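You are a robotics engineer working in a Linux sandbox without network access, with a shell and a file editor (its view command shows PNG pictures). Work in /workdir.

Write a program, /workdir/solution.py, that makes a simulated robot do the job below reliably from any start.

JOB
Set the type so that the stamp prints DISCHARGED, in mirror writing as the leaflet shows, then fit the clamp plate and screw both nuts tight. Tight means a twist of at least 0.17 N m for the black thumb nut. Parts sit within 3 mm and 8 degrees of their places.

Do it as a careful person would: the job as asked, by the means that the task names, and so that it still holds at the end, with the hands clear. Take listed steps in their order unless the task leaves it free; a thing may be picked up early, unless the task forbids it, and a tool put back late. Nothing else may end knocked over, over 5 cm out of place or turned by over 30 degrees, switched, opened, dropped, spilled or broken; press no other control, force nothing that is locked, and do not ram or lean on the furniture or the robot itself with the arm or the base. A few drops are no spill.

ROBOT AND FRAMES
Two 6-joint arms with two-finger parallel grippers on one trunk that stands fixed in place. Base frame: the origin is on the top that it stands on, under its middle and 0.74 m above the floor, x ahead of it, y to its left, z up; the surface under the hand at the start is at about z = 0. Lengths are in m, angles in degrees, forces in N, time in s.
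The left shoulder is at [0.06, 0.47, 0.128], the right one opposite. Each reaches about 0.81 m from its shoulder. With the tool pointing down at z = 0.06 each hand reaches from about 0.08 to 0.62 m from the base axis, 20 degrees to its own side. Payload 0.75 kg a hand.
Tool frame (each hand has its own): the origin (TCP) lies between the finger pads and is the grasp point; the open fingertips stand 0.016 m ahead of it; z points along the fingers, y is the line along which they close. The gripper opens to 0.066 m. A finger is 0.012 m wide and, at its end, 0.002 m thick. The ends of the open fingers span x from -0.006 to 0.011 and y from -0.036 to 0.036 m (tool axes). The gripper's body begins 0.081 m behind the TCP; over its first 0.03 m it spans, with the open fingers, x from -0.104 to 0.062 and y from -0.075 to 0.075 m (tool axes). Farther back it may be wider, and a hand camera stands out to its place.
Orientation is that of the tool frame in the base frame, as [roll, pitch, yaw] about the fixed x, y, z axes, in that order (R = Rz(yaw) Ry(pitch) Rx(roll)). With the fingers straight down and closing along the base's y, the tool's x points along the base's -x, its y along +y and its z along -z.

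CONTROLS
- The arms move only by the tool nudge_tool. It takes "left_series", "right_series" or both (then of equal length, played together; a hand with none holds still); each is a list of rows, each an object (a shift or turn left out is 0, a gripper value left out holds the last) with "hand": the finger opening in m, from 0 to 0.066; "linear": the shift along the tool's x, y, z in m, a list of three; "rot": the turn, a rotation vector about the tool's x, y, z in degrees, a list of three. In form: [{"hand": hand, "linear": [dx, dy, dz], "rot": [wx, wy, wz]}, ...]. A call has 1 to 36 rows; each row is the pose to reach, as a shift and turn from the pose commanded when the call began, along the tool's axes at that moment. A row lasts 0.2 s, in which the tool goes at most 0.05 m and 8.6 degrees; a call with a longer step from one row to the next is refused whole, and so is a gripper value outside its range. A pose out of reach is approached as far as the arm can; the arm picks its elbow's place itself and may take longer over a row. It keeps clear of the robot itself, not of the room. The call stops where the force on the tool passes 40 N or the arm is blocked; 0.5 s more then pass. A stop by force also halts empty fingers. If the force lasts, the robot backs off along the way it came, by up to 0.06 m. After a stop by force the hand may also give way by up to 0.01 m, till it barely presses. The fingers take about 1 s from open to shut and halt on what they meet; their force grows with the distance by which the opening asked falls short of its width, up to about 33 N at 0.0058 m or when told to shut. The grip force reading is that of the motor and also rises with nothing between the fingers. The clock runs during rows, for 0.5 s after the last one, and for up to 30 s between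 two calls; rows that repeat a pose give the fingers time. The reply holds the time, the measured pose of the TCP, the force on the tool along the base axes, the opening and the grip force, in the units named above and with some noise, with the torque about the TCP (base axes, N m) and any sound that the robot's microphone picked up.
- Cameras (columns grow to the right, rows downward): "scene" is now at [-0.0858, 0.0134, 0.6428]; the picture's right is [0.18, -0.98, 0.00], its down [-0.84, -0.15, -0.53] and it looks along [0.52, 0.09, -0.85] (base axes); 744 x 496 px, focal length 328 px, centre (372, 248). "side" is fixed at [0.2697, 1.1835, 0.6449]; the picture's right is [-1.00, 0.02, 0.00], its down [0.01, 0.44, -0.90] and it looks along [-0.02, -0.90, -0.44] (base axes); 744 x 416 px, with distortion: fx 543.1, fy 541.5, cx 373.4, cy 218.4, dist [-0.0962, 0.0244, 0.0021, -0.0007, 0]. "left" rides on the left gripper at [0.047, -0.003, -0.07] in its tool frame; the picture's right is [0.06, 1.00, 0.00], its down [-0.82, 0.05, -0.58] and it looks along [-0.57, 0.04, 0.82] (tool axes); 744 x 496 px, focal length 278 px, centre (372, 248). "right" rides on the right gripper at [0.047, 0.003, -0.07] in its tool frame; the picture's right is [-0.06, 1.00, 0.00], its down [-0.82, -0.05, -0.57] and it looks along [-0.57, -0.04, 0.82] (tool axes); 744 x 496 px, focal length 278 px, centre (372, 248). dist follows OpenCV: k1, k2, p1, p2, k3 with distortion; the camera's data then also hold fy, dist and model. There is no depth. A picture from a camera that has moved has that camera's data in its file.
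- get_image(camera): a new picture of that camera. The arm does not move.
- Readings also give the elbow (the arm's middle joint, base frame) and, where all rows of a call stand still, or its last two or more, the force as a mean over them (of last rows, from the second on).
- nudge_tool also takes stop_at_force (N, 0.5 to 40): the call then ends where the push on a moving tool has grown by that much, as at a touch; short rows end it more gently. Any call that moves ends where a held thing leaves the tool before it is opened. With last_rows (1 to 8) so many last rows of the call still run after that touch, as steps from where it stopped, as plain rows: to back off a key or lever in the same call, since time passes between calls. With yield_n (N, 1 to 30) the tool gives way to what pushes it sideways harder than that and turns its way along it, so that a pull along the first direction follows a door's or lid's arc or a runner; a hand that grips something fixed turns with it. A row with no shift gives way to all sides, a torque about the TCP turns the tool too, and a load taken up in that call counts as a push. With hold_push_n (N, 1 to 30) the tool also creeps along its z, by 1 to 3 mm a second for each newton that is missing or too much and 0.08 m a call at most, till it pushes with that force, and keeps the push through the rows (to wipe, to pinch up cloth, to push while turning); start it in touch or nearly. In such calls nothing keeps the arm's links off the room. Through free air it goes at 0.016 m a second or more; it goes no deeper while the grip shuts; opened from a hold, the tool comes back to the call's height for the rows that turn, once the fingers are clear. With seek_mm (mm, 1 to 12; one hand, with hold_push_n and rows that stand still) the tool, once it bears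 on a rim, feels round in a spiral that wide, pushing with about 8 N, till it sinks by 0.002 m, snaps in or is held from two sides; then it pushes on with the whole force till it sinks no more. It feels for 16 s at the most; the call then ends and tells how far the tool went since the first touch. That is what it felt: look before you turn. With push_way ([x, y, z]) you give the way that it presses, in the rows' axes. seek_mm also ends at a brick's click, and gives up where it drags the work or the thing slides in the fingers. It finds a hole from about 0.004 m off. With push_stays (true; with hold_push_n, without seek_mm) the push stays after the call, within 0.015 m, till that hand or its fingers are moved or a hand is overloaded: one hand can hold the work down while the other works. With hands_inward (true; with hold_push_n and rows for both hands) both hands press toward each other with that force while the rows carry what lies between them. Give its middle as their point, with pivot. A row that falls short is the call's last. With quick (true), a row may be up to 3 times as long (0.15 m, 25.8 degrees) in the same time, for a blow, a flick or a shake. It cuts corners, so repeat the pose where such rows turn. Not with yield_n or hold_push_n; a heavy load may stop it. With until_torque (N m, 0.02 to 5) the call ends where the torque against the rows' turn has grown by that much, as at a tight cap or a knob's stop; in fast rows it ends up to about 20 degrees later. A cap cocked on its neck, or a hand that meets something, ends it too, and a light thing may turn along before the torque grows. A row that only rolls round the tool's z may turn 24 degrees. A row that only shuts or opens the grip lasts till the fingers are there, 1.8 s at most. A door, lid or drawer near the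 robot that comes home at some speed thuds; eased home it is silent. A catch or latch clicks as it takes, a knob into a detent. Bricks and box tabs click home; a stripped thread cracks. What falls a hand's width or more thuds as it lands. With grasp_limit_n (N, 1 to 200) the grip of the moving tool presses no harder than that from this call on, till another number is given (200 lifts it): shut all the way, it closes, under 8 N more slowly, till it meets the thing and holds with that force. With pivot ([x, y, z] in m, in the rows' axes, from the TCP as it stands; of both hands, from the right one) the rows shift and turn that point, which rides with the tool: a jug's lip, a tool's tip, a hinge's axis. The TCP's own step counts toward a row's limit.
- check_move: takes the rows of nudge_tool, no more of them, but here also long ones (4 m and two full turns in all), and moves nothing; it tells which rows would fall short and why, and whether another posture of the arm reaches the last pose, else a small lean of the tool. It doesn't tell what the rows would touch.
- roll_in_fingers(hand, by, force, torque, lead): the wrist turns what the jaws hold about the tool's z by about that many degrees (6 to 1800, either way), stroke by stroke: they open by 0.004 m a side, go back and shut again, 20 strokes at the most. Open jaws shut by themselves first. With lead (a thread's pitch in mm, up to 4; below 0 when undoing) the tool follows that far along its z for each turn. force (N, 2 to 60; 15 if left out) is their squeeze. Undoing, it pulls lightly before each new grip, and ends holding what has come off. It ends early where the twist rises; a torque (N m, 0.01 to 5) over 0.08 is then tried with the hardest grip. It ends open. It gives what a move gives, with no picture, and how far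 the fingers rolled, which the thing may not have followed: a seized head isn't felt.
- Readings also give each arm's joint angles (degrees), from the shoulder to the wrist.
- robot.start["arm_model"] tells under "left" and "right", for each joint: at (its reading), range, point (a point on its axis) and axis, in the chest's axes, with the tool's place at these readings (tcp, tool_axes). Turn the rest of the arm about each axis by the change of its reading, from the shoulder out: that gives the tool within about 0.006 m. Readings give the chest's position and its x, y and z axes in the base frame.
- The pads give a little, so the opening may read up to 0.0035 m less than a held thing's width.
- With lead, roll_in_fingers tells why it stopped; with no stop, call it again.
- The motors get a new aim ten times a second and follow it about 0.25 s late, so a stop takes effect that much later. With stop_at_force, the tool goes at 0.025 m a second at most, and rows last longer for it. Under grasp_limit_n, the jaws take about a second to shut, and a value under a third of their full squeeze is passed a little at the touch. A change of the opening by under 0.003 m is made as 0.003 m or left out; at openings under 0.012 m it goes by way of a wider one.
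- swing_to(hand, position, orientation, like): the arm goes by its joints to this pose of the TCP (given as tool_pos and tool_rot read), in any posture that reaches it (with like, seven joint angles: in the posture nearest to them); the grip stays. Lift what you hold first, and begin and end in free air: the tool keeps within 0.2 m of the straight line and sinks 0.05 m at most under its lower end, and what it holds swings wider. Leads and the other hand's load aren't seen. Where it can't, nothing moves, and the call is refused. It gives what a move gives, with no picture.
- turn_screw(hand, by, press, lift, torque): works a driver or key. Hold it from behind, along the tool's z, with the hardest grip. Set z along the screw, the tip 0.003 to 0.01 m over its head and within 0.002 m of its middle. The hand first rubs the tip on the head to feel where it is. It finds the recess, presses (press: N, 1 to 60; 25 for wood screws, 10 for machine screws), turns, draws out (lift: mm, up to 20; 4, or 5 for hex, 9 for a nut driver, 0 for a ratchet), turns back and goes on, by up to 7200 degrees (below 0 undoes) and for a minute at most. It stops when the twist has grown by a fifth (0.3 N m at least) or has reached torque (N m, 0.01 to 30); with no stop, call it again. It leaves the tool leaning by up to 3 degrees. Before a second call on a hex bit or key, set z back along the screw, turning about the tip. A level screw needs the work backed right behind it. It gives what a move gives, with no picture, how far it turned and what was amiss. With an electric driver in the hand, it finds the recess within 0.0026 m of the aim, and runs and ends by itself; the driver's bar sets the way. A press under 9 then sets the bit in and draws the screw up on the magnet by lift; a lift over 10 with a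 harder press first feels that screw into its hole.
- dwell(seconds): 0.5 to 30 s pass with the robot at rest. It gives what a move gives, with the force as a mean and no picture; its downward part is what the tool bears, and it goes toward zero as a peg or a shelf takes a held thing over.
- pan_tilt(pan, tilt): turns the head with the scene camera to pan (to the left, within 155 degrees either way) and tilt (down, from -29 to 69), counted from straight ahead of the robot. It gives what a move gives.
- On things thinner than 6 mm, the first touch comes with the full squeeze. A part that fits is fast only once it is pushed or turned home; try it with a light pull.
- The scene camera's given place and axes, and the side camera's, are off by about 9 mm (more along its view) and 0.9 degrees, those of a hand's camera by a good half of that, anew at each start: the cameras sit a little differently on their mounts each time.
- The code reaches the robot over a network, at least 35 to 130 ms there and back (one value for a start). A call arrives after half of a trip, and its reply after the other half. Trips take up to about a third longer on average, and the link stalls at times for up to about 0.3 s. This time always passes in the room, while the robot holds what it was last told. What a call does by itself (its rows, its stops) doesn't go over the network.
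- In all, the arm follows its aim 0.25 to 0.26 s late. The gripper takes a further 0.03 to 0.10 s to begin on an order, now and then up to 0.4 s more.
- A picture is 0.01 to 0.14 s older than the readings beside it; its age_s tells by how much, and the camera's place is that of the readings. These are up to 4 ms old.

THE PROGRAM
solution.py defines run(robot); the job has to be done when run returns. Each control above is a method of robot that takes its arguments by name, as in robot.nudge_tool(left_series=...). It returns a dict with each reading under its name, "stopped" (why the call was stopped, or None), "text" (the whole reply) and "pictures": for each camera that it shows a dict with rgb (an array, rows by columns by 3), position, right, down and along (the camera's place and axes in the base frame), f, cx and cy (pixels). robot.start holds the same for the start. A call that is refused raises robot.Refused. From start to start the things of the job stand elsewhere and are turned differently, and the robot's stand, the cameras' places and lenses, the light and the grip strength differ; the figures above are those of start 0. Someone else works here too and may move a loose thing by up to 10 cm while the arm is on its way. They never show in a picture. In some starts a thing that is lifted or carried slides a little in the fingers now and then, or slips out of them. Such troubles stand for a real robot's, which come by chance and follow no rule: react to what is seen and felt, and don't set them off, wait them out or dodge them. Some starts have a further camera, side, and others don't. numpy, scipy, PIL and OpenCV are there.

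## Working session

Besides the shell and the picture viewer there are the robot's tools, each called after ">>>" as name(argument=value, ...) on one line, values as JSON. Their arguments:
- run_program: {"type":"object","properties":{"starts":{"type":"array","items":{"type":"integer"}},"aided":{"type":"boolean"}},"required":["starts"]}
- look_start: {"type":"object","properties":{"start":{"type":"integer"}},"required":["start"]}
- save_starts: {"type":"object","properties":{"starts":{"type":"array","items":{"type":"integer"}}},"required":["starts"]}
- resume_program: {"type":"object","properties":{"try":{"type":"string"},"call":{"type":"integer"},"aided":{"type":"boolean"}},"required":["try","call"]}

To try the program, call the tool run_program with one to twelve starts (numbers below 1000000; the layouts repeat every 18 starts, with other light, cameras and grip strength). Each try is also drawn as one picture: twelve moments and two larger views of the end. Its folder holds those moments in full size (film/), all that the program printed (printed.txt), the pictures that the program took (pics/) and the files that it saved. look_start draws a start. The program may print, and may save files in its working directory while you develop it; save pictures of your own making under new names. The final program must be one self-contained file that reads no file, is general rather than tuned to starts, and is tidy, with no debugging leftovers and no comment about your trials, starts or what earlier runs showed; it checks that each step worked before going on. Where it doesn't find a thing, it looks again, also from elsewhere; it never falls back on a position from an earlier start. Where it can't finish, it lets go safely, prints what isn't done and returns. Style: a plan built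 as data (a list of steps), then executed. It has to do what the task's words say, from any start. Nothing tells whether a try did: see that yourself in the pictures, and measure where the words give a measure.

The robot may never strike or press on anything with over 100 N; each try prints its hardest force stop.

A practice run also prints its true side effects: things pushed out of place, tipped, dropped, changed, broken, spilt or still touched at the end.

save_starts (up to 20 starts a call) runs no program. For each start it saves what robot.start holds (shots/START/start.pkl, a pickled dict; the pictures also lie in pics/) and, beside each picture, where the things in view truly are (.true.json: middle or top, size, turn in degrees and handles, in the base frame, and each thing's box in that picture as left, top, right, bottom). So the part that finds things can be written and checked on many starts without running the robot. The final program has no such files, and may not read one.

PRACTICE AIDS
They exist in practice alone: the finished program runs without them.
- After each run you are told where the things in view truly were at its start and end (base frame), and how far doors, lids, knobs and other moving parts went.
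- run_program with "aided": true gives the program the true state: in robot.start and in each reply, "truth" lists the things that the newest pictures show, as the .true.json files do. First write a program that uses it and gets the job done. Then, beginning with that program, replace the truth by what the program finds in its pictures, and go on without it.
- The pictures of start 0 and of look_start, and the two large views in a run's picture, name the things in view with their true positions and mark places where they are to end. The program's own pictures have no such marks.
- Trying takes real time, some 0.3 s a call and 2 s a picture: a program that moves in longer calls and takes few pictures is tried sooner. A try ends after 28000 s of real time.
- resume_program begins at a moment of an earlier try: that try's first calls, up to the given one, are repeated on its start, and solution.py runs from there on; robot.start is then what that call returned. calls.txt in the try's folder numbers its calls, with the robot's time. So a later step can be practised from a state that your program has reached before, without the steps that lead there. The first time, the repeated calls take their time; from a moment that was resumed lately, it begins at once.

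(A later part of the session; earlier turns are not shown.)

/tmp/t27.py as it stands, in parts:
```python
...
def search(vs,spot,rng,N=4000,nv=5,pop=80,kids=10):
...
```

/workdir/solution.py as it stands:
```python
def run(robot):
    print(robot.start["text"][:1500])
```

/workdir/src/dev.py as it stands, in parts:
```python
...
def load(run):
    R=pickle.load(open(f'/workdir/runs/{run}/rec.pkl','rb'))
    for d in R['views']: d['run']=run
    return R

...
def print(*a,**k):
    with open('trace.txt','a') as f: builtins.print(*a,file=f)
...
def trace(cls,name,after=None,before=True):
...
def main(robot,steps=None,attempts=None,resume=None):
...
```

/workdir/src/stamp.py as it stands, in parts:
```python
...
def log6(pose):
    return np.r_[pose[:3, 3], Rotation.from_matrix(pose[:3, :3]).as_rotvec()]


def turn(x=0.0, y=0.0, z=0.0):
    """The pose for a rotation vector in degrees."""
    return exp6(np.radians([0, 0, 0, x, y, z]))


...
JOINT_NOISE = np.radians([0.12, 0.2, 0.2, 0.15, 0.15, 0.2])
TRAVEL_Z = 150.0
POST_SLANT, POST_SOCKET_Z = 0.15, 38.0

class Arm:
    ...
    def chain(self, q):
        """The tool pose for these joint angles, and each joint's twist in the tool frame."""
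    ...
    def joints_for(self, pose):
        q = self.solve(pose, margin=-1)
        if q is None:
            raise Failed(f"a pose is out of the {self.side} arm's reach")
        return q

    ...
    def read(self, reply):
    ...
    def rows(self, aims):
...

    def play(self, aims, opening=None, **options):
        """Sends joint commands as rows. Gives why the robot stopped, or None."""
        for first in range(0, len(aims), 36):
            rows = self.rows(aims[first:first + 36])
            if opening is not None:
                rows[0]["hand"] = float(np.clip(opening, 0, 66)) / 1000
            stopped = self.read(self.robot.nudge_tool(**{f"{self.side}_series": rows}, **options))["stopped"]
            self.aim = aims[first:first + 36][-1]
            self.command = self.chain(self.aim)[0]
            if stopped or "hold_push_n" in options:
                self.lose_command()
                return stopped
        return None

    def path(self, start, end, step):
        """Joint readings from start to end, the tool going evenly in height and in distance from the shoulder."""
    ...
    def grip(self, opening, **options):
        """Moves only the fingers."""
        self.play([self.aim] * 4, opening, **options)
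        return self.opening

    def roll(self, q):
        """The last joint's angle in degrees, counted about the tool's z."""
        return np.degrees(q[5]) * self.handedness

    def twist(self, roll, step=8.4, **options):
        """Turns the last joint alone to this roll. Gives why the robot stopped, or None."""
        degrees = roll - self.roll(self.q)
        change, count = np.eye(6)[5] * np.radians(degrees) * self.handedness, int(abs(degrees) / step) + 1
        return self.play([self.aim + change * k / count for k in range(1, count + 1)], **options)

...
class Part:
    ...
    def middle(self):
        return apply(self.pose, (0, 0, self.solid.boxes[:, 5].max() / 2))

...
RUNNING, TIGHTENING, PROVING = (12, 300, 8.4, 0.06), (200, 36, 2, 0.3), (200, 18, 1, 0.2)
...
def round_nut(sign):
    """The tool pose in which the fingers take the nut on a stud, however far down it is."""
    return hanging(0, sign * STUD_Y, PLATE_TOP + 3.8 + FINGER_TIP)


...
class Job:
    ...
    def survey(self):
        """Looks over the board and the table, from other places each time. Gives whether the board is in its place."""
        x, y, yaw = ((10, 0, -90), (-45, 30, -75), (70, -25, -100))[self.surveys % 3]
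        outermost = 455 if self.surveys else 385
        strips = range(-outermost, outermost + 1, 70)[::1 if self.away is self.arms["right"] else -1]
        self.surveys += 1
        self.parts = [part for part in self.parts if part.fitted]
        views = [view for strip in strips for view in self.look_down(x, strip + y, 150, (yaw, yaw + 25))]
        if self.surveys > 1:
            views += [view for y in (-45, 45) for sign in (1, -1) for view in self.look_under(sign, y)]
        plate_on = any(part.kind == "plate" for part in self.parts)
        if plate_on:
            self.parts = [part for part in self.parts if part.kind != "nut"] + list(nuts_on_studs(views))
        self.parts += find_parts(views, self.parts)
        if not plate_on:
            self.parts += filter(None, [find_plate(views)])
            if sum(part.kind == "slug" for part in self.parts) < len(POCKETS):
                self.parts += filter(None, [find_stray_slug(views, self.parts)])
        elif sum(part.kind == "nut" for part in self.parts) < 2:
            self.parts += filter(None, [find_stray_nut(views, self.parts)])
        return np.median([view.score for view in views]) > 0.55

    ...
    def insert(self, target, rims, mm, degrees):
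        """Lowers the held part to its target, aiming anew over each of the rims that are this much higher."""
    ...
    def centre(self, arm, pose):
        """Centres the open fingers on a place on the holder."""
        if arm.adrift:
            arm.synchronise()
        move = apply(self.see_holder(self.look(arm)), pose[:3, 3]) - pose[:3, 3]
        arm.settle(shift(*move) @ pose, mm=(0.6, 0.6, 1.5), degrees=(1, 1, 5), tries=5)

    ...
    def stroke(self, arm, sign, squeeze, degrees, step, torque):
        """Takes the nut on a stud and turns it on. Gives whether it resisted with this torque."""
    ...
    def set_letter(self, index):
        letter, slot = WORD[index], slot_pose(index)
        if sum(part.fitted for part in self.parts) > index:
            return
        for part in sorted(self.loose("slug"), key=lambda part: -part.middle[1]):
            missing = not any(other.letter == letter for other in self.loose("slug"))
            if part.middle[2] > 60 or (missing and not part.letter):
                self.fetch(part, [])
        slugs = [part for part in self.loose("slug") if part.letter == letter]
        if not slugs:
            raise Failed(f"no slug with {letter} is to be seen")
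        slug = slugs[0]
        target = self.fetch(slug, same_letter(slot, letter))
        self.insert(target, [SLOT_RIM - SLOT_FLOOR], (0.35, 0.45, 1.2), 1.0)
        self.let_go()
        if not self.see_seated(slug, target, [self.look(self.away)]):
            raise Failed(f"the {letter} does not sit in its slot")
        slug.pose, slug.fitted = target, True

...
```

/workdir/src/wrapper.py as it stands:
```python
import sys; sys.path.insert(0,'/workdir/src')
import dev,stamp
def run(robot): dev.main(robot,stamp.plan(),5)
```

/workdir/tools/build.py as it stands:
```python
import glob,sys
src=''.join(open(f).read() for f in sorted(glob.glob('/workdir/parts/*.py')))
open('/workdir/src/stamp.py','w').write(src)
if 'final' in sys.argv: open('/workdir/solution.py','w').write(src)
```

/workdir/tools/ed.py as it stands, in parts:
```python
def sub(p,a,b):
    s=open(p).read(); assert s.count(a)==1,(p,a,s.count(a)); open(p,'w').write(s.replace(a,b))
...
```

>>> resume_program(try="047_start314", call=203)

```text
start 314: the program ran to its end; ended at 383 s after 0 calls; force stops 0; side effects: none; picture: runs/050_start314/film.png
truly, at the start (base frame, m): letter d slug middle [0.406, -0.253, 0.01], turned 163.0 degrees; letter i slug middle [0.244, 0.325, 0.006], turned -59.0 degrees; letter s slug middle [0.322, -0.278, 0.025], turned -165.0 degrees; letter c slug middle [0.177, 0.296, 0.016], turned -104.0 degrees; letter h slug middle [0.261, 0.125, 0.025], turned -104.0 degrees; letter a slug middle [0.353, -0.293, 0.025], turned 24.0 degrees; letter r slug middle [0.34, 0.229, 0.025], turned 34.0 degrees; letter g slug middle [0.336, -0.16, 0.025], turned -124.0 degrees; letter e slug middle [0.249, 0.201, 0.025], turned -34.0 degrees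; letter d slug middle [0.229, -0.272, 0.025], turned -91.0 degrees; brass clamp plate middle [0.345, -0.025, 0.021], turned -90.0 degrees; black thumb nut middle [0.159, 0.09, 0.016], turned -117.0 degrees; black thumb nut middle [0.297, -0.023, 0.016], turned -153.0 degrees; stamp holder middle [0.235, -0.025, 0.053], turned -90.0 degrees; letter n slug middle [0.28, -0.205, 0.025], turned -90.0 degrees; stamp leaflet middle [0.495, -0.025, 0.133], turned -90.0 degrees
truly, at the end (base frame, m): letter d slug middle [0.406, -0.253, 0.01], turned 163.0 degrees; letter i slug middle [0.235, -0.072, 0.087], turned -90.0 degrees; letter s slug middle [0.235, -0.058, 0.087], turned 90.0 degrees; letter c slug middle [0.225, 0.273, 0.016], turned 157.0 degrees; letter h slug middle [0.261, 0.125, 0.025], turned -104.0 degrees; letter a slug middle [0.353, -0.293, 0.025], turned 24.0 degrees; letter r slug middle [0.34, 0.229, 0.025], turned 34.0 degrees; letter g slug middle [0.336, -0.16, 0.025], turned -124.0 degrees; letter e slug middle [0.249, 0.201, 0.025], turned -34.0 degrees; letter d slug middle [0.235, -0.085, 0.087], turned -90.0 degrees; brass clamp plate middle [0.345, -0.025, 0.021], turned -90.0 degrees; black thumb nut middle [0.159, 0.09, 0.016], turned -117.0 degrees; black thumb nut middle [0.297, -0.023, 0.016], turned -153.0 degrees; letter t slug middle [0.18, 0.155, 0.025], turned -90.0 degrees; stamp holder middle [0.235, -0.025, 0.053], turned -90.0 degrees; stamp board middle [0.255, -0.025, 0.032], turned -90.0 degrees
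t: 383.2
left_tool_pos: [0.2263, 0.262, 0.0521]
left_tool_rot: [178.0, 53.5, -92.5]
left_wrist_force: [-0.7, 0.7, 0.2]
left_moment: [-0.05, 0.06, 0.01]
left_gripper_width: 0.0258
left_gripper_force: 0.1
left_joint angles: [65.7, 25.5, 0.0, 106.9, -19.5, 98.0, 160.6]
left_elbow: [0.135, 0.3028, 0.3729]
right_tool_pos: [0.301, -0.4686, 0.2796]
right_tool_rot: [-179.9, -0.1, 179.7]
right_wrist_force: [-0.5, 0.1, 1.1]
right_moment: [-0.01, 0.01, 0.0]
right_gripper_width: 0.0258
right_gripper_force: 0.0
right_joint angles: [0.4, -21.5, 0.0, 101.8, -0.1, 99.8, 0.7]
right_elbow: [0.0059, -0.4701, 0.4289]
left joints allow a turn about the tool's z of: [330.0, -10.0]
chest position: [-0.0001, 0.0, 0.1281]
chest axes: [[1.0, 0.0, 0.0], [0.0, 1.0, 0.0], [0.0, 0.0, 1.0]]
head pan, tilt: [0.1, 58.1]
```

```bash
cd /workdir && cat tools/ed.py; grep -l "" runs/0[34]*/rec.pkl | wc -l; cat > /tmp/t49.py <<'E'
import sys,pickle,glob,re,collections; sys.path[:0]=['/workdir/src']
C=collections.Counter(); N=0
for f in sorted(glob.glob('/workdir/runs/0[234]*/rec.pkl')):
    try: R=pickle.load(open(f,'rb'))
    except Exception as e: continue
    tags={p[0]:p[2] for p in R.get('plays',[])}
    N+=1
    for n,name,kw,r in R['log']:
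        if name=='nudge_tool' and 'out of reach' in r['text']:
            m=re.search(r'\(row \d+: ([^;]*); short by ([\d.]+) m and ([\d.]+)',r['text'])
            C[f.split('/')[3],tags.get(n),m and m.group(1)[:50]]+=1
print(N,len(C))
for k,v in list(C.items())[-40:]: print(k,v)
E
python /tmp/t49.py
```

```text
def sub(p,a,b):
    s=open(p).read(); assert s.count(a)==1,(p,a,s.count(a)); open(p,'w').write(s.replace(a,b))
def between(p,a,b,new):
    s=open(p).read(); i=s.index(a); j=s.index(b,i) if b else len(s); open(p,'w').write(s[:i]+new+s[j:])
A,B,C,D,E_,F,G=['/workdir/parts/'+n+'.py' for n in 'a_geometry b_vision c_arm d_find e_grips f_job g_run'.split()]
DEV='/workdir/src/dev.py'
46
71 6
('040_start297', 'take', "the arm would meet the robot's body") 6
('040_start297', 'settle', "the arm would meet the robot's body") 1
('040_start297', '', "the arm would meet the robot's body") 3
('040_start305', 'take', "the arm would meet the robot's body") 1
('042_start297', 'take', "the arm would meet the robot's body") 2
('042_start297', 'drag', "the arm would meet the robot's body") 1
```

```bash
cd /workdir && python - <<'E'
import sys; sys.path.insert(0,'tools')
from ed import *
sub(C,'''    def play(self, aims, opening=None, **options):
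        """Sends joint commands as rows. Gives why the robot stopped, or None."""
''','''    def paced(self, aims):
        """The joint commands with further ones in between wherever a row would step too far."""
        for before, aim in zip([self.aim] + aims, aims):
            step = log6(inv(self.chain(before)[0]) @ self.chain(aim)[0])
            count = int(max(norm(step[:3]) / ROW_MM, np.degrees(norm(step[3:])) / ROW_DEGREES)) + 1
            yield from (before + (aim - before) * k / count for k in range(1, count + 1))

    def play(self, aims, opening=None, **options):
        """Sends joint commands as rows. Gives why the robot stopped, or None."""
        aims = list(self.paced(aims))
''')
sub(C,'TRAVEL_Z = 150.0\n','ROW_MM, ROW_DEGREES = 45.0, 8.45\nTRAVEL_Z = 150.0\n')
sub(F,'        if self.surveys > 1:\n','        if self.surveys % 3 != 1:\n')
E
python tools/build.py && grep -n "self.play(\|\.play(" src/stamp.py; grep -n "self.command\b" src/stamp.py
cat > /tmp/t50.py <<'E'
# all recorded plays: how long were first rows?
import sys,pickle,glob; sys.path[:0]=['/workdir/src']
import numpy as np, stamp
from stamp import *
out=[]
for d in sorted(glob.glob('/workdir/runs/0[34]*/rec.pkl')):
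    try:
        R=pickle.load(open(d,'rb')); job=pickle.load(open(sorted(glob.glob(d.replace('rec.pkl','state_*')))[0],'rb'))
    except Exception as e: continue
    for n,side,tag,q0,aim0,aim1,q1,cnt,r,lag in R['plays']:
        if cnt==2:
            a=job.arms[side]; s=log6(inv(a.chain(aim0)[0])@a.chain(aim1)[0]); out.append((norm(s[:3]),np.degrees(norm(s[3:]))))
print(len(out),np.percentile(out,[50,99,100],axis=0).round(1))
E
python /tmp/t50.py
```

```text
558:        return self.play(aims, opening, **options)
617:        self.play([self.aim] * 3, hold_push_n=push, seek_mm=width, push_way=self.downward)
691:            if self.play([self.aim_for(wanted, np.sign(np.round(change, 6)))] * 2):
697:        self.play([self.aim] * 4, opening, **options)
708:        return self.play([self.aim + change * k / count for k in range(1, count + 1)], **options)
481:        orientation = Rotation.from_matrix(self.command[:3, :3]).as_euler("xyz", degrees=True)
483:            self.read(self.robot.swing_to(hand=self.side, position=(self.command[:3, 3] / 1000).tolist(),
493:        self.command, self.adrift = self.chain(self.aim)[0], True
503:            step = log6(inv(self.command) @ self.chain(aim)[0])
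525:            self.command = self.chain(self.aim)[0]
607:        return (inv(self.base @ self.command)[:3, :3] @ -UP).tolist()
3855 [[ 5.2  0.7]
 [38.   2.6]
 [51.3 16.7]]
```

```bash
cd /workdir && sed -i 's/stamp.plan(),5)/stamp.plan())/' src/wrapper.py && cp src/wrapper.py solution.py && cat solution.py
```

```text
import sys; sys.path.insert(0,'/workdir/src')
import dev,stamp
def run(robot): dev.main(robot,stamp.plan())
```

>>> run_program(starts=[313,318,319,320,321,322])

```text
start 313: the program ran to its end; ended at 1492 s after 811 calls; force stops 0; side effects: none; picture: runs/051_start313/film.png
truly, at the start (base frame, m): letter d slug middle [0.152, -0.334, 0.006], turned 127.0 degrees; letter i slug middle [0.306, 0.326, 0.025], turned 24.0 degrees; letter s slug middle [0.288, -0.261, 0.025], turned -102.0 degrees; letter c slug middle [0.18, 0.286, 0.025], turned -158.0 degrees; letter h slug middle [0.124, 0.026, 0.025], turned 77.0 degrees; letter a slug middle [0.094, -0.286, 0.025], turned -128.0 degrees; letter r slug middle [0.265, 0.294, 0.025], turned -56.0 degrees; letter g slug middle [0.115, -0.06, 0.025], turned -100.0 degrees; letter e slug middle [0.227, 0.345, 0.025], turned -167.0 degrees; letter d slug middle [0.093, -0.24, 0.025], turned -109.0 degrees; brass clamp plate middle [0.295, 0.025, 0.021], turned -90.0 degrees; black thumb nut middle [0.176, 0.214, 0.016], turned -161.0 degrees; black thumb nut middle [0.139, -0.121, 0.016], turned 179.0 degrees; stamp leaflet middle [0.445, 0.025, 0.133], turned -90.0 degrees; letter n slug middle [0.23, -0.155, 0.025], turned -90.0 degrees; stamp holder middle [0.185, 0.025, 0.053], turned -90.0 degrees
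truly, at the end (base frame, m): letter d slug middle [0.185, 0.086, 0.087], turned -91.0 degrees; letter i slug middle [0.185, -0.022, 0.087], turned -90.0 degrees; letter s slug middle [0.185, -0.009, 0.087], turned 89.0 degrees; letter c slug middle [0.185, 0.005, 0.087], turned -90.0 degrees; letter h slug middle [0.185, 0.018, 0.087], turned -90.0 degrees; letter a slug middle [0.185, 0.032, 0.087], turned -90.0 degrees; letter r slug middle [0.185, 0.045, 0.087], turned -90.0 degrees; letter g slug middle [0.185, 0.059, 0.087], turned -90.0 degrees; letter e slug middle [0.185, 0.072, 0.087], turned -90.0 degrees; letter d slug middle [0.185, -0.036, 0.087], turned -90.0 degrees; brass clamp plate middle [0.184, 0.026, 0.084], turned -90.0 degrees; black thumb nut middle [0.185, 0.123, 0.093], turned 84.0 degrees; black thumb nut middle [0.185, -0.073, 0.093], turned -153.0 degrees; letter n slug middle [0.23, -0.155, 0.025], turned -90.0 degrees; letter t slug middle [0.13, 0.205, 0.025], turned -90.0 degrees; seal press leaflet middle [0.419, -0.859, 0.398], turned -90.0 degrees
set letter 9, E: the left arm did not get through: stopped in row 7 (left hand): the held thing left the tool; the commanded pose is now the measured one

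start 318: the program ran to its end; ended at 1436 s after 703 calls; force stops 0; side effects: none; picture: runs/051_start318/film.png
truly, at the start (base frame, m): letter d slug middle [0.367, -0.319, 0.025], turned 131.0 degrees; letter i slug middle [0.288, 0.295, 0.025], turned 135.0 degrees; letter s slug middle [0.202, -0.298, 0.025], turned 82.0 degrees; letter c slug middle [0.2, 0.293, 0.025], turned -111.0 degrees; letter h slug middle [0.284, -0.009, 0.025], turned -90.0 degrees; letter a slug middle [0.262, -0.4, 0.006], turned -135.0 degrees; letter r slug middle [0.162, 0.287, 0.025], turned -141.0 degrees; letter g slug middle [0.234, -0.18, 0.025], turned 70.0 degrees; letter e slug middle [0.357, 0.263, 0.025], turned -76.0 degrees; letter d slug middle [0.345, -0.351, 0.025], turned 93.0 degrees; brass clamp plate middle [0.345, -0.025, 0.021], turned -90.0 degrees; black thumb nut middle [0.338, 0.193, 0.016], turned -15.0 degrees; black thumb nut middle [0.3, 0.099, 0.016], turned -82.0 degrees; letter n slug middle [0.28, -0.205, 0.025], turned -90.0 degrees; stamp holder middle [0.235, -0.025, 0.053], turned -90.0 degrees; stamp leaflet middle [0.495, -0.025, 0.133], turned -90.0 degrees
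truly, at the end (base frame, m): letter d slug middle [0.235, -0.086, 0.087], turned -89.0 degrees; letter i slug middle [0.235, -0.073, 0.087], turned 90.0 degrees; letter s slug middle [0.235, -0.059, 0.087], turned -90.0 degrees; letter c slug middle [0.235, -0.046, 0.087], turned -90.0 degrees; letter h slug middle [0.235, -0.032, 0.087], turned -90.0 degrees; letter a slug middle [0.235, -0.018, 0.087], turned -90.0 degrees; letter r slug middle [0.235, -0.005, 0.087], turned -90.0 degrees; letter g slug middle [0.235, 0.008, 0.087], turned -90.0 degrees; letter e slug middle [0.235, 0.022, 0.087], turned -90.0 degrees; letter d slug middle [0.235, 0.035, 0.087], turned -90.0 degrees; brass clamp plate middle [0.235, -0.025, 0.084], turned -90.0 degrees; black thumb nut middle [0.235, 0.073, 0.093], turned -119.0 degrees; black thumb nut middle [0.235, -0.123, 0.093], turned -48.0 degrees; letter n slug middle [0.28, -0.205, 0.025], turned -90.0 degrees; letter t slug middle [0.18, 0.155, 0.025], turned -90.0 degrees
start the left nut: a nut is not where it was

start 319: the program ran to its end; ended at 1595 s after 914 calls; force stops 0; side effects: none; picture: runs/051_start319/film.png
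truly, at the start (base frame, m): letter d slug middle [0.301, -0.207, 0.025], turned -147.0 degrees; letter i slug middle [0.23, 0.344, 0.025], turned -74.0 degrees; letter s slug middle [0.264, -0.331, 0.006], turned 131.0 degrees; letter c slug middle [0.273, 0.333, 0.025], turned 29.0 degrees; letter h slug middle [0.258, 0.223, 0.025], turned -70.0 degrees; letter a slug middle [0.326, -0.242, 0.025], turned -106.0 degrees; letter r slug middle [0.367, 0.324, 0.006], turned -150.0 degrees; letter g slug middle [0.11, -0.177, 0.025], turned 170.0 degrees; letter e slug middle [0.127, 0.351, 0.025], turned -178.0 degrees; letter d slug middle [0.156, -0.295, 0.025], turned 96.0 degrees; brass clamp plate middle [0.295, 0.025, 0.021], turned -90.0 degrees; black thumb nut middle [0.111, 0.031, 0.016], turned 101.0 degrees; black thumb nut middle [0.247, -0.051, 0.016], turned 21.0 degrees; letter n slug middle [0.23, -0.155, 0.025], turned -90.0 degrees; stamp leaflet middle [0.445, 0.025, 0.133], turned -90.0 degrees; stamp holder middle [0.185, 0.025, 0.053], turned -90.0 degrees
truly, at the end (base frame, m): letter d slug middle [0.185, -0.036, 0.087], turned -90.0 degrees; letter i slug middle [0.185, -0.023, 0.087], turned -90.0 degrees; letter s slug middle [0.185, -0.009, 0.087], turned -90.0 degrees; letter c slug middle [0.185, 0.004, 0.087], turned -90.0 degrees; letter h slug middle [0.185, 0.018, 0.087], turned -90.0 degrees; letter a slug middle [0.185, 0.031, 0.087], turned -90.0 degrees; letter r slug middle [0.185, 0.045, 0.087], turned -90.0 degrees; letter g slug middle [0.185, 0.058, 0.087], turned -90.0 degrees; letter e slug middle [0.185, 0.072, 0.087], turned -90.0 degrees; letter d slug middle [0.185, 0.085, 0.087], turned -90.0 degrees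; brass clamp plate middle [0.185, 0.024, 0.084], turned 90.0 degrees; black thumb nut middle [0.185, 0.123, 0.093], turned -10.0 degrees; black thumb nut middle [0.185, -0.073, 0.093], turned -129.0 degrees; letter t slug middle [0.13, 0.205, 0.025], turned -90.0 degrees; seal press leaflet middle [0.419, -0.859, 0.398], turned -90.0 degrees; letter n slug middle [0.23, -0.155, 0.025], turned -90.0 degrees
set letter 3, S: a slug is not where it was

start 320: the program ran to its end; ended at 1616 s after 866 calls; force stops 0; side effects: none; picture: runs/051_start320/film.png
truly, at the start (base frame, m): letter d slug middle [0.36, -0.31, 0.025], turned 77.0 degrees; letter i slug middle [0.238, 0.233, 0.025], turned -2.0 degrees; letter s slug middle [0.336, -0.384, 0.006], turned 155.0 degrees; letter c slug middle [0.181, 0.242, 0.025], turned 40.0 degrees; letter h slug middle [0.296, -0.074, 0.025], turned 75.0 degrees; letter a slug middle [0.272, -0.294, 0.025], turned 83.0 degrees; letter r slug middle [0.337, 0.286, 0.025], turned -102.0 degrees; letter g slug middle [0.19, -0.18, 0.025], turned -179.0 degrees; letter e slug middle [0.24, 0.301, 0.025], turned 26.0 degrees; letter d slug middle [0.308, -0.318, 0.025], turned -128.0 degrees; brass clamp plate middle [0.345, -0.025, 0.021], turned -90.0 degrees; black thumb nut middle [0.287, 0.083, 0.016], turned 149.0 degrees; black thumb nut middle [0.357, -0.176, 0.016], turned -73.0 degrees; letter n slug middle [0.28, -0.205, 0.025], turned -90.0 degrees; stamp holder middle [0.235, -0.025, 0.053], turned -90.0 degrees; stamp leaflet middle [0.495, -0.025, 0.133], turned -90.0 degrees
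truly, at the end (base frame, m): letter d slug middle [0.235, -0.086, 0.087], turned -90.0 degrees; letter i slug middle [0.235, -0.073, 0.087], turned -90.0 degrees; letter s slug middle [0.235, -0.059, 0.087], turned -90.0 degrees; letter c slug middle [0.235, -0.045, 0.087], turned -90.0 degrees; letter h slug middle [0.235, -0.032, 0.087], turned -90.0 degrees; letter a slug middle [0.235, -0.018, 0.087], turned -91.0 degrees; letter r slug middle [0.235, -0.005, 0.087], turned -90.0 degrees; letter g slug middle [0.235, 0.009, 0.087], turned -90.0 degrees; letter e slug middle [0.235, 0.022, 0.087], turned -90.0 degrees; letter d slug middle [0.235, 0.035, 0.087], turned -91.0 degrees; brass clamp plate middle [0.235, -0.026, 0.084], turned -90.0 degrees; black thumb nut middle [0.235, 0.073, 0.093], turned 41.0 degrees; black thumb nut middle [0.234, -0.123, 0.093], turned -45.0 degrees; letter n slug middle [0.28, -0.205, 0.025], turned -90.0 degrees; letter t slug middle [0.18, 0.155, 0.025], turned -90.0 degrees
set letter 3, S: the right arm did not get through: stopped in row 12 (right hand): the held thing left the tool; the commanded pose is now the measured one
set letter 9, E: the left arm did not get through: stopped in row 13 (left hand): the held thing left the tool; the commanded pose is now the measured one

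start 321: the program ran to its end; ended at 1505 s after 780 calls; force stops 0; side effects: none; picture: runs/051_start321/film.png
truly, at the start (base frame, m): letter d slug middle [0.207, -0.31, 0.025], turned -92.0 degrees; letter i slug middle [0.194, 0.234, 0.025], turned 81.0 degrees; letter s slug middle [0.222, -0.265, 0.025], turned -81.0 degrees; letter c slug middle [0.285, 0.237, 0.025], turned -105.0 degrees; letter h slug middle [0.193, 0.112, 0.025], turned 129.0 degrees; letter a slug middle [0.21, -0.344, 0.025], turned 56.0 degrees; letter r slug middle [0.348, 0.271, 0.025], turned -138.0 degrees; letter g slug middle [0.175, -0.077, 0.025], turned 10.0 degrees; letter e slug middle [0.215, 0.332, 0.006], turned 68.0 degrees; letter d slug middle [0.349, -0.32, 0.025], turned 81.0 degrees; brass clamp plate middle [0.345, -0.025, 0.021], turned -90.0 degrees; black thumb nut middle [0.165, 0.072, 0.016], turned 163.0 degrees; black thumb nut middle [0.18, -0.183, 0.016], turned -131.0 degrees; stamp holder middle [0.235, -0.025, 0.053], turned -90.0 degrees; stamp leaflet middle [0.495, -0.025, 0.133], turned -90.0 degrees; letter n slug middle [0.28, -0.205, 0.025], turned -90.0 degrees
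truly, at the end (base frame, m): letter d slug middle [0.235, -0.086, 0.087], turned -90.0 degrees; letter i slug middle [0.235, -0.072, 0.087], turned -90.0 degrees; letter s slug middle [0.235, -0.059, 0.087], turned -90.0 degrees; letter c slug middle [0.235, -0.045, 0.087], turned -90.0 degrees; letter h slug middle [0.235, -0.032, 0.087], turned 90.0 degrees; letter a slug middle [0.235, -0.018, 0.087], turned -90.0 degrees; letter r slug middle [0.235, -0.005, 0.087], turned -90.0 degrees; letter g slug middle [0.235, 0.009, 0.087], turned -90.0 degrees; letter e slug middle [0.235, 0.022, 0.087], turned -90.0 degrees; letter d slug middle [0.235, 0.036, 0.087], turned -90.0 degrees; brass clamp plate middle [0.234, -0.025, 0.084], turned -90.0 degrees; black thumb nut middle [0.235, 0.073, 0.093], turned 72.0 degrees; black thumb nut middle [0.235, -0.123, 0.093], turned -143.0 degrees; letter n slug middle [0.28, -0.205, 0.025], turned -90.0 degrees; letter t slug middle [0.18, 0.155, 0.025], turned -90.0 degrees
set letter 9, E: the left arm did not get through: stopped in row 33 (left hand): the held thing left the tool; the commanded pose is now the measured one
set letter 9, E: the left arm did not get through: stopped in row 14 (left hand): the held thing left the tool; the commanded pose is now the measured one

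start 322: the program ran to its end; ended at 1286 s after 639 calls; force stops 0; side effects: none; picture: runs/051_start322/film.png
truly, at the start (base frame, m): letter d slug middle [0.323, -0.202, 0.025], turned 52.0 degrees; letter i slug middle [0.149, 0.354, 0.025], turned 133.0 degrees; letter s slug middle [0.264, -0.276, 0.025], turned -159.0 degrees; letter c slug middle [0.261, 0.38, 0.006], turned -59.0 degrees; letter h slug middle [0.194, 0.211, 0.025], turned 149.0 degrees; letter a slug middle [0.205, -0.275, 0.025], turned -135.0 degrees; letter r slug middle [0.135, 0.291, 0.025], turned 39.0 degrees; letter g slug middle [0.219, 0.166, 0.025], turned -76.0 degrees; letter e slug middle [0.089, 0.317, 0.025], turned -61.0 degrees; letter d slug middle [0.109, -0.25, 0.025], turned -3.0 degrees; brass clamp plate middle [0.295, 0.025, 0.021], turned -90.0 degrees; black thumb nut middle [0.126, 0.141, 0.016], turned -118.0 degrees; black thumb nut middle [0.179, -0.121, 0.016], turned 101.0 degrees; stamp leaflet middle [0.445, 0.025, 0.133], turned -90.0 degrees; letter n slug middle [0.23, -0.155, 0.025], turned -90.0 degrees; stamp holder middle [0.185, 0.025, 0.053], turned -90.0 degrees
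truly, at the end (base frame, m): letter d slug middle [0.185, -0.035, 0.087], turned -90.0 degrees; letter i slug middle [0.185, -0.022, 0.087], turned 90.0 degrees; letter s slug middle [0.185, -0.008, 0.087], turned 90.0 degrees; letter c slug middle [0.185, 0.005, 0.087], turned -90.0 degrees; letter h slug middle [0.185, 0.019, 0.087], turned 90.0 degrees; letter a slug middle [0.185, 0.032, 0.087], turned -90.0 degrees; letter r slug middle [0.185, 0.046, 0.087], turned -90.0 degrees; letter g slug middle [0.185, 0.059, 0.087], turned -90.0 degrees; letter e slug middle [0.185, 0.072, 0.087], turned -90.0 degrees; letter d slug middle [0.185, 0.086, 0.087], turned -90.0 degrees; brass clamp plate middle [0.185, 0.026, 0.084], turned -90.0 degrees; black thumb nut middle [0.185, 0.123, 0.093], turned 121.0 degrees; black thumb nut middle [0.185, -0.073, 0.093], turned -139.0 degrees; letter t slug middle [0.13, 0.205, 0.025], turned -90.0 degrees; letter n slug middle [0.23, -0.155, 0.025], turned -90.0 degrees
```

```bash
cd /workdir; grep -B6 -A8 '!!' runs/051_start318/trace.txt | grep -v "allows" | cut -c1-170; echo ----; grep -v "allows\|settle\|lower\|still_held\|see_holder\|touch\|read \|twist" runs/051_start319/trace.txt | cut -c1-150 | awk '/== .*set letter 3/,/== .*set letter 4/' | head -60; grep -c "allows -> False" runs/051_start*/trace.txt; grep "^cpu" runs/051_start*/trace.txt
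```

```text
== [558] start the left nut t=1070
[558] start_nut 1
 [558] fetch <nut None [103.3 218.2  16.2] hd0 ln0 s0.73> [P[ 0. 98. 95.]h0l0 P[ 0. 98. 95.]h20l0 P[ 0. 98. 95.]h40l0 P[ 0. 98. 95.]h60l0 P[ 0. 98. 95.]h80l0 P[ 0. 98. 95
  [561] take <grip left ax0 op34.0 <nut None [103.3 218.2  16.2] hd0 ln0 s0.73> held [ -0.   -0.   18.7  -0.  179.9   0.1]>
!! start the left nut: a nut is not where it was
[564] recover 
 [608] survey -> 
    <slug N [  45.2 -179.9   24.1] hd1 ln0 s1.02>
    <slug T [-55.1 179.9  23.9] hd-0 ln0 s0.99>
----
== [125] set letter 3, S t=260
[125] fetch <slug None [181.7 299.2   5.4] hd92 ln90 s0.71> []
 [127] take <grip left ax0 op26.0 <slug None [181.7 299.2   5.4] hd92 ln90 s0.71> held [ 16.7   0.   22.7 -93.2 -93.   50.1]>
  [130] see_resting -> <slug None [181.6 299.7   5.5] hd92 ln90 s0.76><view n130 s0.80>
  [132] see_resting -> <slug None [181.8 299.5   5.7] hd92 ln89 s0.72><view n132 s0.60>
 [137] take -> [ 17.3   0.   22.3 -93.3 -93.3  49.9] s0.71
 [137] put_down P[125. 255.  10.]h-60l0
[151] fetch -> None
[151] fetch <slug None [-265.1   53.    10. ] hd161 ln99 s0.51> []
 [278] take <grip left ax2 op48.0 <slug None [-265.1   53.    10. ] hd161 ln99 s0.51> held [ -1.6  13.9   5.9  69.2 -59.5  96.5]>
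!! set letter 3, S: a slug is not where it was
[282] recover 
 [328] survey -> 
    <slug C [ 88.4 308.2  24.1] hd119 ln0 s1.03>
    <slug E [-58.4 326.1  24.1] hd-89 ln0 s1.01>
    <slug D [ -29.1 -320.3   24.1] hd-174 ln0 s1.00>
    <slug R [124.3 255.6  23.9] hd-61 ln0 s1.00>
    <slug T [-55.  179.9  24.1] hd-1 ln0 s0.98>
    <slug N [  45.2 -179.9   24. ] hd1 ln0 s0.98>
    <slug A [ 141.9 -267.1   23.9] hd-16 ln0 s0.97>
    <slug H [ 73.4 198.1  24. ] hd19 ln0 s0.97>
    <slug G [ -75.3 -202.    24.3] hd-101 ln0 s0.93>
    <nut None [-74.3   6.2  16.6] hd-0 ln0 s0.72>
    <slug None [  79.3 -355.6    5.7] hd-22 ln90 s0.71>
    <nut None [ 62.3 -75.5  16.2] hd0 ln0 s0.60>
    <plate None [110.5   0.6  20. ] hd180 ln0 s0.72> cpu39
== [328] set letter 3, S t=444
[328] fetch <slug None [  79.3 -355.6    5.7] hd-22 ln90 s0.71> []
 [331] take <grip right ax0 op26.0 <slug None [  79.3 -355.6    5.7] hd-22 ln90 s0.71> held [ 16.9  -0.   22.6 -92.6 -92.5  50.7]>
  [335] see_resting -> <slug None [  79.5 -355.3    5.8] hd-23 ln90 s0.77><view n335 s0.78>
  [337] see_resting -> <slug None [  79.5 -355.3    6. ] hd-22 ln91 s0.76><view n337 s0.71>
 [342] take -> [ 17.8  -0.1  22.9 -92.  -92.   51.1] s0.67
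 [342] put_down P[  95. -300.   10.]h0l0
[356] fetch -> None
[356] fetch <slug S [  93.1 -299.    23.9] hd-0 ln0 s0.52> [P[  0.  -33.7  72. ]h0l0 P[  0.  -33.7  72. ]h180l0]
 [358] take <grip right ax0 op26.0 <slug S [  93.1 -299.    23.9] hd-0 ln0 s0.52> held [   0.4    0.    33.2 -127.2 -127.2    0.3]>
  [361] see_resting -> <slug S [  93.  -299.2   23.9] hd-0 ln0 s0.65><view n361 s0.76>
  [363] see_resting -> <slug S [  92.8 -299.2   23.7] hd-0 ln0 s0.64><view n363 s0.75>
 [368] take -> [ -0.7  -0.   32.2 127.2 127.2   0.2] s0.56
[368] fetch -> P[  0.  -33.7  72. ]h0l0
[377] study_held -> [  -0.7   -0.    36.  -126.7 -126.7    1.2] s0.46 w14.8 
[401] seated True s0.64 [ 0.1 -0.4  0.  -0.5  0.   0.5]
== [401] set letter 4, C t=590
runs/051_start313/trace.txt:24
runs/051_start318/trace.txt:0
runs/051_start319/trace.txt:123
runs/051_start320/trace.txt:0
runs/051_start321/trace.txt:2
runs/051_start322/trace.txt:0
runs/051_start313/trace.txt:cpu 136 rss 515
runs/051_start318/trace.txt:cpu 114 rss 516
runs/051_start319/trace.txt:cpu 149 rss 514
runs/051_start320/trace.txt:cpu 173 rss 522
runs/051_start321/trace.txt:cpu 166 rss 523
runs/051_start322/trace.txt:cpu 87 rss 424
```

```bash
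cd /workdir && grep -A6 '\[608\] survey' runs/051_start318/trace.txt | cut -c1-110; python - <<'E'
import glob,re,collections
# scores of unlettered slugs in first surveys, and how many slugs in all
for f in sorted(glob.glob('/workdir/runs/0[345]*/trace.txt')):
    s=open(f).read(); m=re.search(r'survey -> \n((?:    <.*\n)+)',s)
    if not m or '] set letter 1,' not in s: continue
    L=m.group(1).splitlines(); sl=[l for l in L if '<slug' in l]
    if len(sl)!=12 or sum('<nut' in l for l in L)!=2: print(f.split('/')[3],len(sl),sum('<nut' in l for l in L),[l.strip()[1:-1] for l in L if 'None' in l and 'plate' not in l and float(l.strip()[-5:-1])<0.62])
E
```

```text
 [608] survey -> 
    <slug N [  45.2 -179.9   24.1] hd1 ln0 s1.02>
    <slug T [-55.1 179.9  23.9] hd-0 ln0 s0.99>
    <nut None [121.8 272.   16.2] hd-0 ln0 s0.73> cpu22
== [608] start the left nut t=1156
[608] start_nut 1
 [608] fetch <nut None [121.8 272.   16.2] hd-0 ln0 s0.73> [P[ 0. 98. 95.]h0l0 P[ 0. 98. 95.]h20l0 P[ 0. 98. 9
031_start139 13 2 ['slug None [29.6 54.8 20. ] hd-85 ln99 s0.51']
051_start319 13 2 ['slug None [-265.1   53.    10. ] hd161 ln99 s0.51']
```

```bash
cd /workdir && python - <<'E'
import sys; sys.path.insert(0,'tools')
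from ed import *
sub(F,'key=lambda part: -part.middle[1]):','key=lambda part: (part.score < 0.58, -part.middle[1])):')
E
python tools/build.py; python - <<'E'
import glob,re
for f in sorted(glob.glob('/workdir/runs/051*/trace.txt')):
    s=open(f).read()
    for blk in re.findall(r'\] tighten_nut -?1\n(.*?)tighten_nut -> ok',s,re.S):
        tw=re.findall(r'twist -> (\d+) (None|stop.*?) j7 (-?[\d.]+) Mz(-?[\d.]+)',blk)
        print(f.split('/')[3][4:],' '.join(f"{a}{'' if b=='None' else '*'}:{float(c):.0f}/{d}" for a,b,c,d in tw))
E
```

```text
start313 150:150/0.07 150:150/0.06 150:149/0.07 150:150/0.0 150:149/0.06 150:149/0.04 150*:79/-0.12 18:17/0.31 18*:-6/-0.1 9*:-8/-0.15
start313 150:-150/0.07 150*:-78/-0.09 18:-18/0.06 18:-18/0.05 9:-9/0.06 150:-149/0.07 150:-149/0.08 150:-149/0.08 150:-149/0.06 150*:-77/-0.09 18*:-17/0.0 18:-17/0.3 9*:6/-0.12
start318 150:150/0.04 150:150/0.07 150:150/0.07 150:149/0.08 150:149/0.05 150:149/0.03 150*:96/-0.1 18:17/0.35 18:17/0.27 9*:-7/0.01
start318 150:-150/0.04 150:-149/0.06 150:-149/0.04 150:-149/0.08 150:-150/0.05 150:-149/0.08 150*:-96/-0.13 18:-18/0.21 18:-17/0.35 9*:4/-0.01
start319 150:149/0.12 150*:139/-0.07 18:17/0.06 18:17/0.04 9:9/0.03 150:149/0.04 150:149/0.02 150:150/0.01 150:149/0.03 150*:18/-0.12 18*:11/-0.01 18*:-12/-0.17 9*:-7/-0.11
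start319 150:-149/0.04 150:-149/0.04 150:-150/0.07 150:-149/0.03 150:-149/0.05 150:-149/0.07 150*:-92/-0.14 18*:-17/0.04 18*:-0/-0.12 9*:3/0.03
start320 150:150/0.06 150:149/0.09 150:149/0.04 150:150/0.05 150:149/0.06 150:149/0.11 150*:103/-0.08 18*:9/0.01 18*:-9/-0.13 9*:-8/-0.15
start320 150*:-28/-0.08 18:-18/0.04 18:-17/0.05 9:-8/0.04 150:-149/0.03 150:-149/0.05 150:-149/0.01 150:-149/0.04 150:-149/0.02 150*:-134/-0.16 18*:6/-0.04 18*:6/-0.2 9*:7/-0.22
start321 150:149/0.05 150:149/0.07 150:150/0.03 150:150/0.04 150:149/0.07 150:150/0.08 150*:49/-0.11 18*:17/0.03 18*:-1/-0.13 9*:-3/0.05
start321 150:-150/0.01 150:-150/0.06 150:-150/0.04 150:-150/0.05 150:-149/0.06 150:-149/0.06 150*:-77/-0.06 18:-17/0.31 18*:10/-0.06 9*:9/-0.05
start322 150:150/0.01 150:149/0.05 150:149/0.07 150:149/0.05 150:149/0.07 150:149/0.05 150*:88/-0.14 18:17/0.27 18:17/0.28 9*:-4/-0.13
start322 150:-149/0.04 150:-150/0.05 150:-149/0.07 150:-149/0.06 150:-149/0.06 150:-149/0.08 150*:-96/-0.11 18:-17/0.23 18:-18/0.21 9*:-2/0.0
```

```bash
cd /workdir && grep "^==" runs/051_start322/trace.txt | tail -4; N=$(grep "^==.*tighten the left" runs/051_start322/trace.txt | sed 's/.*\[\([0-9]*\)\].*/\1/'); cat > solution.py <<E
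import sys; sys.path.insert(0,'/workdir/src')
import dev,stamp,numpy as np
from stamp import *
def curve(job,sign):
    arm=job.away; rob=job.robot
    def yaw():
        T=rob.get_image(camera=arm.side)['truth']
        n=[t for t in T if 'nut' in t['name']]
        n=max(n,key=lambda t:sign*t['centre'][1]) if n else None
        return n and (n['yaw'],n['centre'][1:],{k:v for k,v in n.items() if k not in('name','yaw','centre','box','size','foot_top_z','tilt')})
    for _ in range(10):
        if job.stroke(arm,sign,*RUNNING): break
    dev.print('CURVE after running',yaw())
    pose=round_nut(sign); pose=pose@turn(z=-arm.roll(arm.joints_for(pose)))
    arm.twist(0); job.centre(arm,pose); arm.grip(0,grasp_limit_n=200)
    arm.twist(-45,3); dev.print('CURVE back',yaw(),arm.reply[arm.side+'_gripper_force'])
    for k in range(36):
        arm.play([arm.aim+np.eye(6)[5]*np.radians(2.5)*arm.handedness])
        dev.print('CURVE',round(arm.roll(arm.q),1),arm.reply[arm.side+'_moment'][2],arm.force.round(1),yaw()[0])
Job.curve=curve
def run(robot): dev.main(robot,[('curve',curve,(1,))],1,('051_start322',$N))
E
echo $N
```

```text
== [464] tighten the right nut t=772
== [525] start the left nut t=982
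== [558] tighten the left nut t=1049
== [638] take the hands clear t=1280
558
```

>>> resume_program(try="051_start322", call=558, aided=true)

```text
start 322: the program ran to its end; ended at 1274 s after 119 calls; force stops 0; side effects: st nut0 is still touched; picture: runs/052_start322/film.png
truly, at the start (base frame, m): letter d slug middle [0.323, -0.202, 0.025], turned 52.0 degrees; letter i slug middle [0.149, 0.354, 0.025], turned 133.0 degrees; letter s slug middle [0.264, -0.276, 0.025], turned -159.0 degrees; letter c slug middle [0.261, 0.38, 0.006], turned -59.0 degrees; letter h slug middle [0.194, 0.211, 0.025], turned 149.0 degrees; letter a slug middle [0.205, -0.275, 0.025], turned -135.0 degrees; letter r slug middle [0.135, 0.291, 0.025], turned 39.0 degrees; letter g slug middle [0.219, 0.166, 0.025], turned -76.0 degrees; letter e slug middle [0.089, 0.317, 0.025], turned -61.0 degrees; letter d slug middle [0.109, -0.25, 0.025], turned -3.0 degrees; brass clamp plate middle [0.295, 0.025, 0.021], turned -90.0 degrees; black thumb nut middle [0.126, 0.141, 0.016], turned -118.0 degrees; black thumb nut middle [0.179, -0.121, 0.016], turned 101.0 degrees; stamp leaflet middle [0.445, 0.025, 0.133], turned -90.0 degrees; letter n slug middle [0.23, -0.155, 0.025], turned -90.0 degrees; stamp holder middle [0.185, 0.025, 0.053], turned -90.0 degrees
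truly, at the end (base frame, m): letter d slug middle [0.185, -0.036, 0.087], turned -90.0 degrees; letter i slug middle [0.185, -0.022, 0.087], turned 90.0 degrees; letter s slug middle [0.185, -0.009, 0.087], turned 90.0 degrees; letter c slug middle [0.185, 0.005, 0.087], turned -90.0 degrees; letter h slug middle [0.185, 0.019, 0.087], turned 90.0 degrees; letter a slug middle [0.185, 0.032, 0.087], turned -90.0 degrees; letter r slug middle [0.185, 0.046, 0.087], turned -90.0 degrees; letter g slug middle [0.185, 0.059, 0.087], turned -90.0 degrees; letter e slug middle [0.185, 0.072, 0.087], turned -90.0 degrees; letter d slug middle [0.185, 0.086, 0.087], turned -90.0 degrees; brass clamp plate middle [0.186, 0.026, 0.084], turned -90.0 degrees; black thumb nut middle [0.185, 0.123, 0.093], turned 120.0 degrees; black thumb nut middle [0.185, -0.073, 0.093], turned -140.0 degrees; stamp holder middle [0.185, 0.025, 0.053], turned -90.0 degrees; letter t slug middle [0.13, 0.205, 0.025], turned -90.0 degrees; stamp board middle [0.205, 0.025, 0.032], turned -90.0 degrees
```

```bash
cd /workdir && grep "CURVE" runs/052_start322/trace.txt | cut -c1-220
```

```text
CURVE after running (134.0, [0.124, 0.093], {})
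CURVE back (178.0, [0.124, 0.093], {}) 24.2
CURVE -42.6 0.08 [-0.2 -0.2 -1.2] 176.0
CURVE -40.1 0.06 [-0.2 -1.1 -0.3] 174.0
CURVE -37.7 0.03 [0. 0. 0.] 171.0
CURVE -35.1 0.07 [ 0.4  0.2 -0.2] 169.0
CURVE -32.4 0.07 [-0.2  1.   0.1] 166.0
CURVE -30.0 0.06 [-0.6  0.4 -0. ] 164.0
CURVE -27.6 0.06 [-0.1  0.4  0.7] 161.0
CURVE -25.1 0.06 [-1.   1.   0.3] 159.0
CURVE -22.3 0.08 [-0.8  0.7 -0.1] 156.0
CURVE -19.9 0.03 [-0.3  1.1 -0.7] 154.0
CURVE -17.5 0.04 [-0.4  0.4  0.4] 151.0
CURVE -15.1 0.08 [-0.   1.3  0.3] 149.0
CURVE -12.7 0.1 [ 0.6 -0.9 -0.2] 146.0
CURVE -10.1 0.09 [-0.1  0.8  0.5] 144.0
CURVE -7.7 0.11 [-0.3 -1.1 -0.2] 142.0
CURVE -5.2 0.09 [-0.3  1.  -0.5] 139.0
CURVE -2.7 0.14 [-0.4  0.2  0.1] 137.0
CURVE -0.3 0.14 [-0.1 -0.5 -0.2] 134.0
CURVE 2.1 0.18 [ 0.5 -0.1  0.5] 132.0
CURVE 4.7 0.21 [-0.3  0.3 -0. ] 130.0
CURVE 7.0 0.21 [ 0.2  0.3 -0.1] 129.0
CURVE 9.7 0.2 [-0.7 -0.5  0.1] 128.0
CURVE 11.9 0.18 [-0.8 -0.1 -0.1] 128.0
CURVE 14.5 0.26 [-0.  -0.   0.4] 127.0
CURVE 17.1 0.3 [-0.2  0.4 -0.2] 125.0
CURVE 19.4 0.3 [-0.2  0.2  0.1] 124.0
CURVE 22.0 0.29 [-0.7  1.2  2. ] 123.0
CURVE 24.6 0.29 [-0.1  0.5  3.2] 122.0
CURVE 26.8 0.32 [ 0.8 -0.2  2.9] 121.0
CURVE 29.2 0.33 [0.4 1.  3. ] 121.0
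CURVE 31.9 0.28 [-0.1  1.6  2. ] 121.0
CURVE 34.4 0.28 [-1.4  4.4  1.5] 120.0
CURVE 37.4 0.25 [-1.1  4.1  2.9] 120.0
CURVE 39.3 0.25 [-1.5  4.3  3.5] 120.0
CURVE 41.9 0.26 [-0.7  3.   1.4] 120.0
CURVE 44.6 0.32 [0.7 5.6 1.7] 120.0
```

```bash
cd /workdir && python tools/build.py final && cp solution.py /tmp/solution_v53.py && cp -r parts /tmp/parts_v53 && awk 'length>120' solution.py; md5sum solution.py
```

```text
95159cd7ed47e43681014eefa40bd895  solution.py
```

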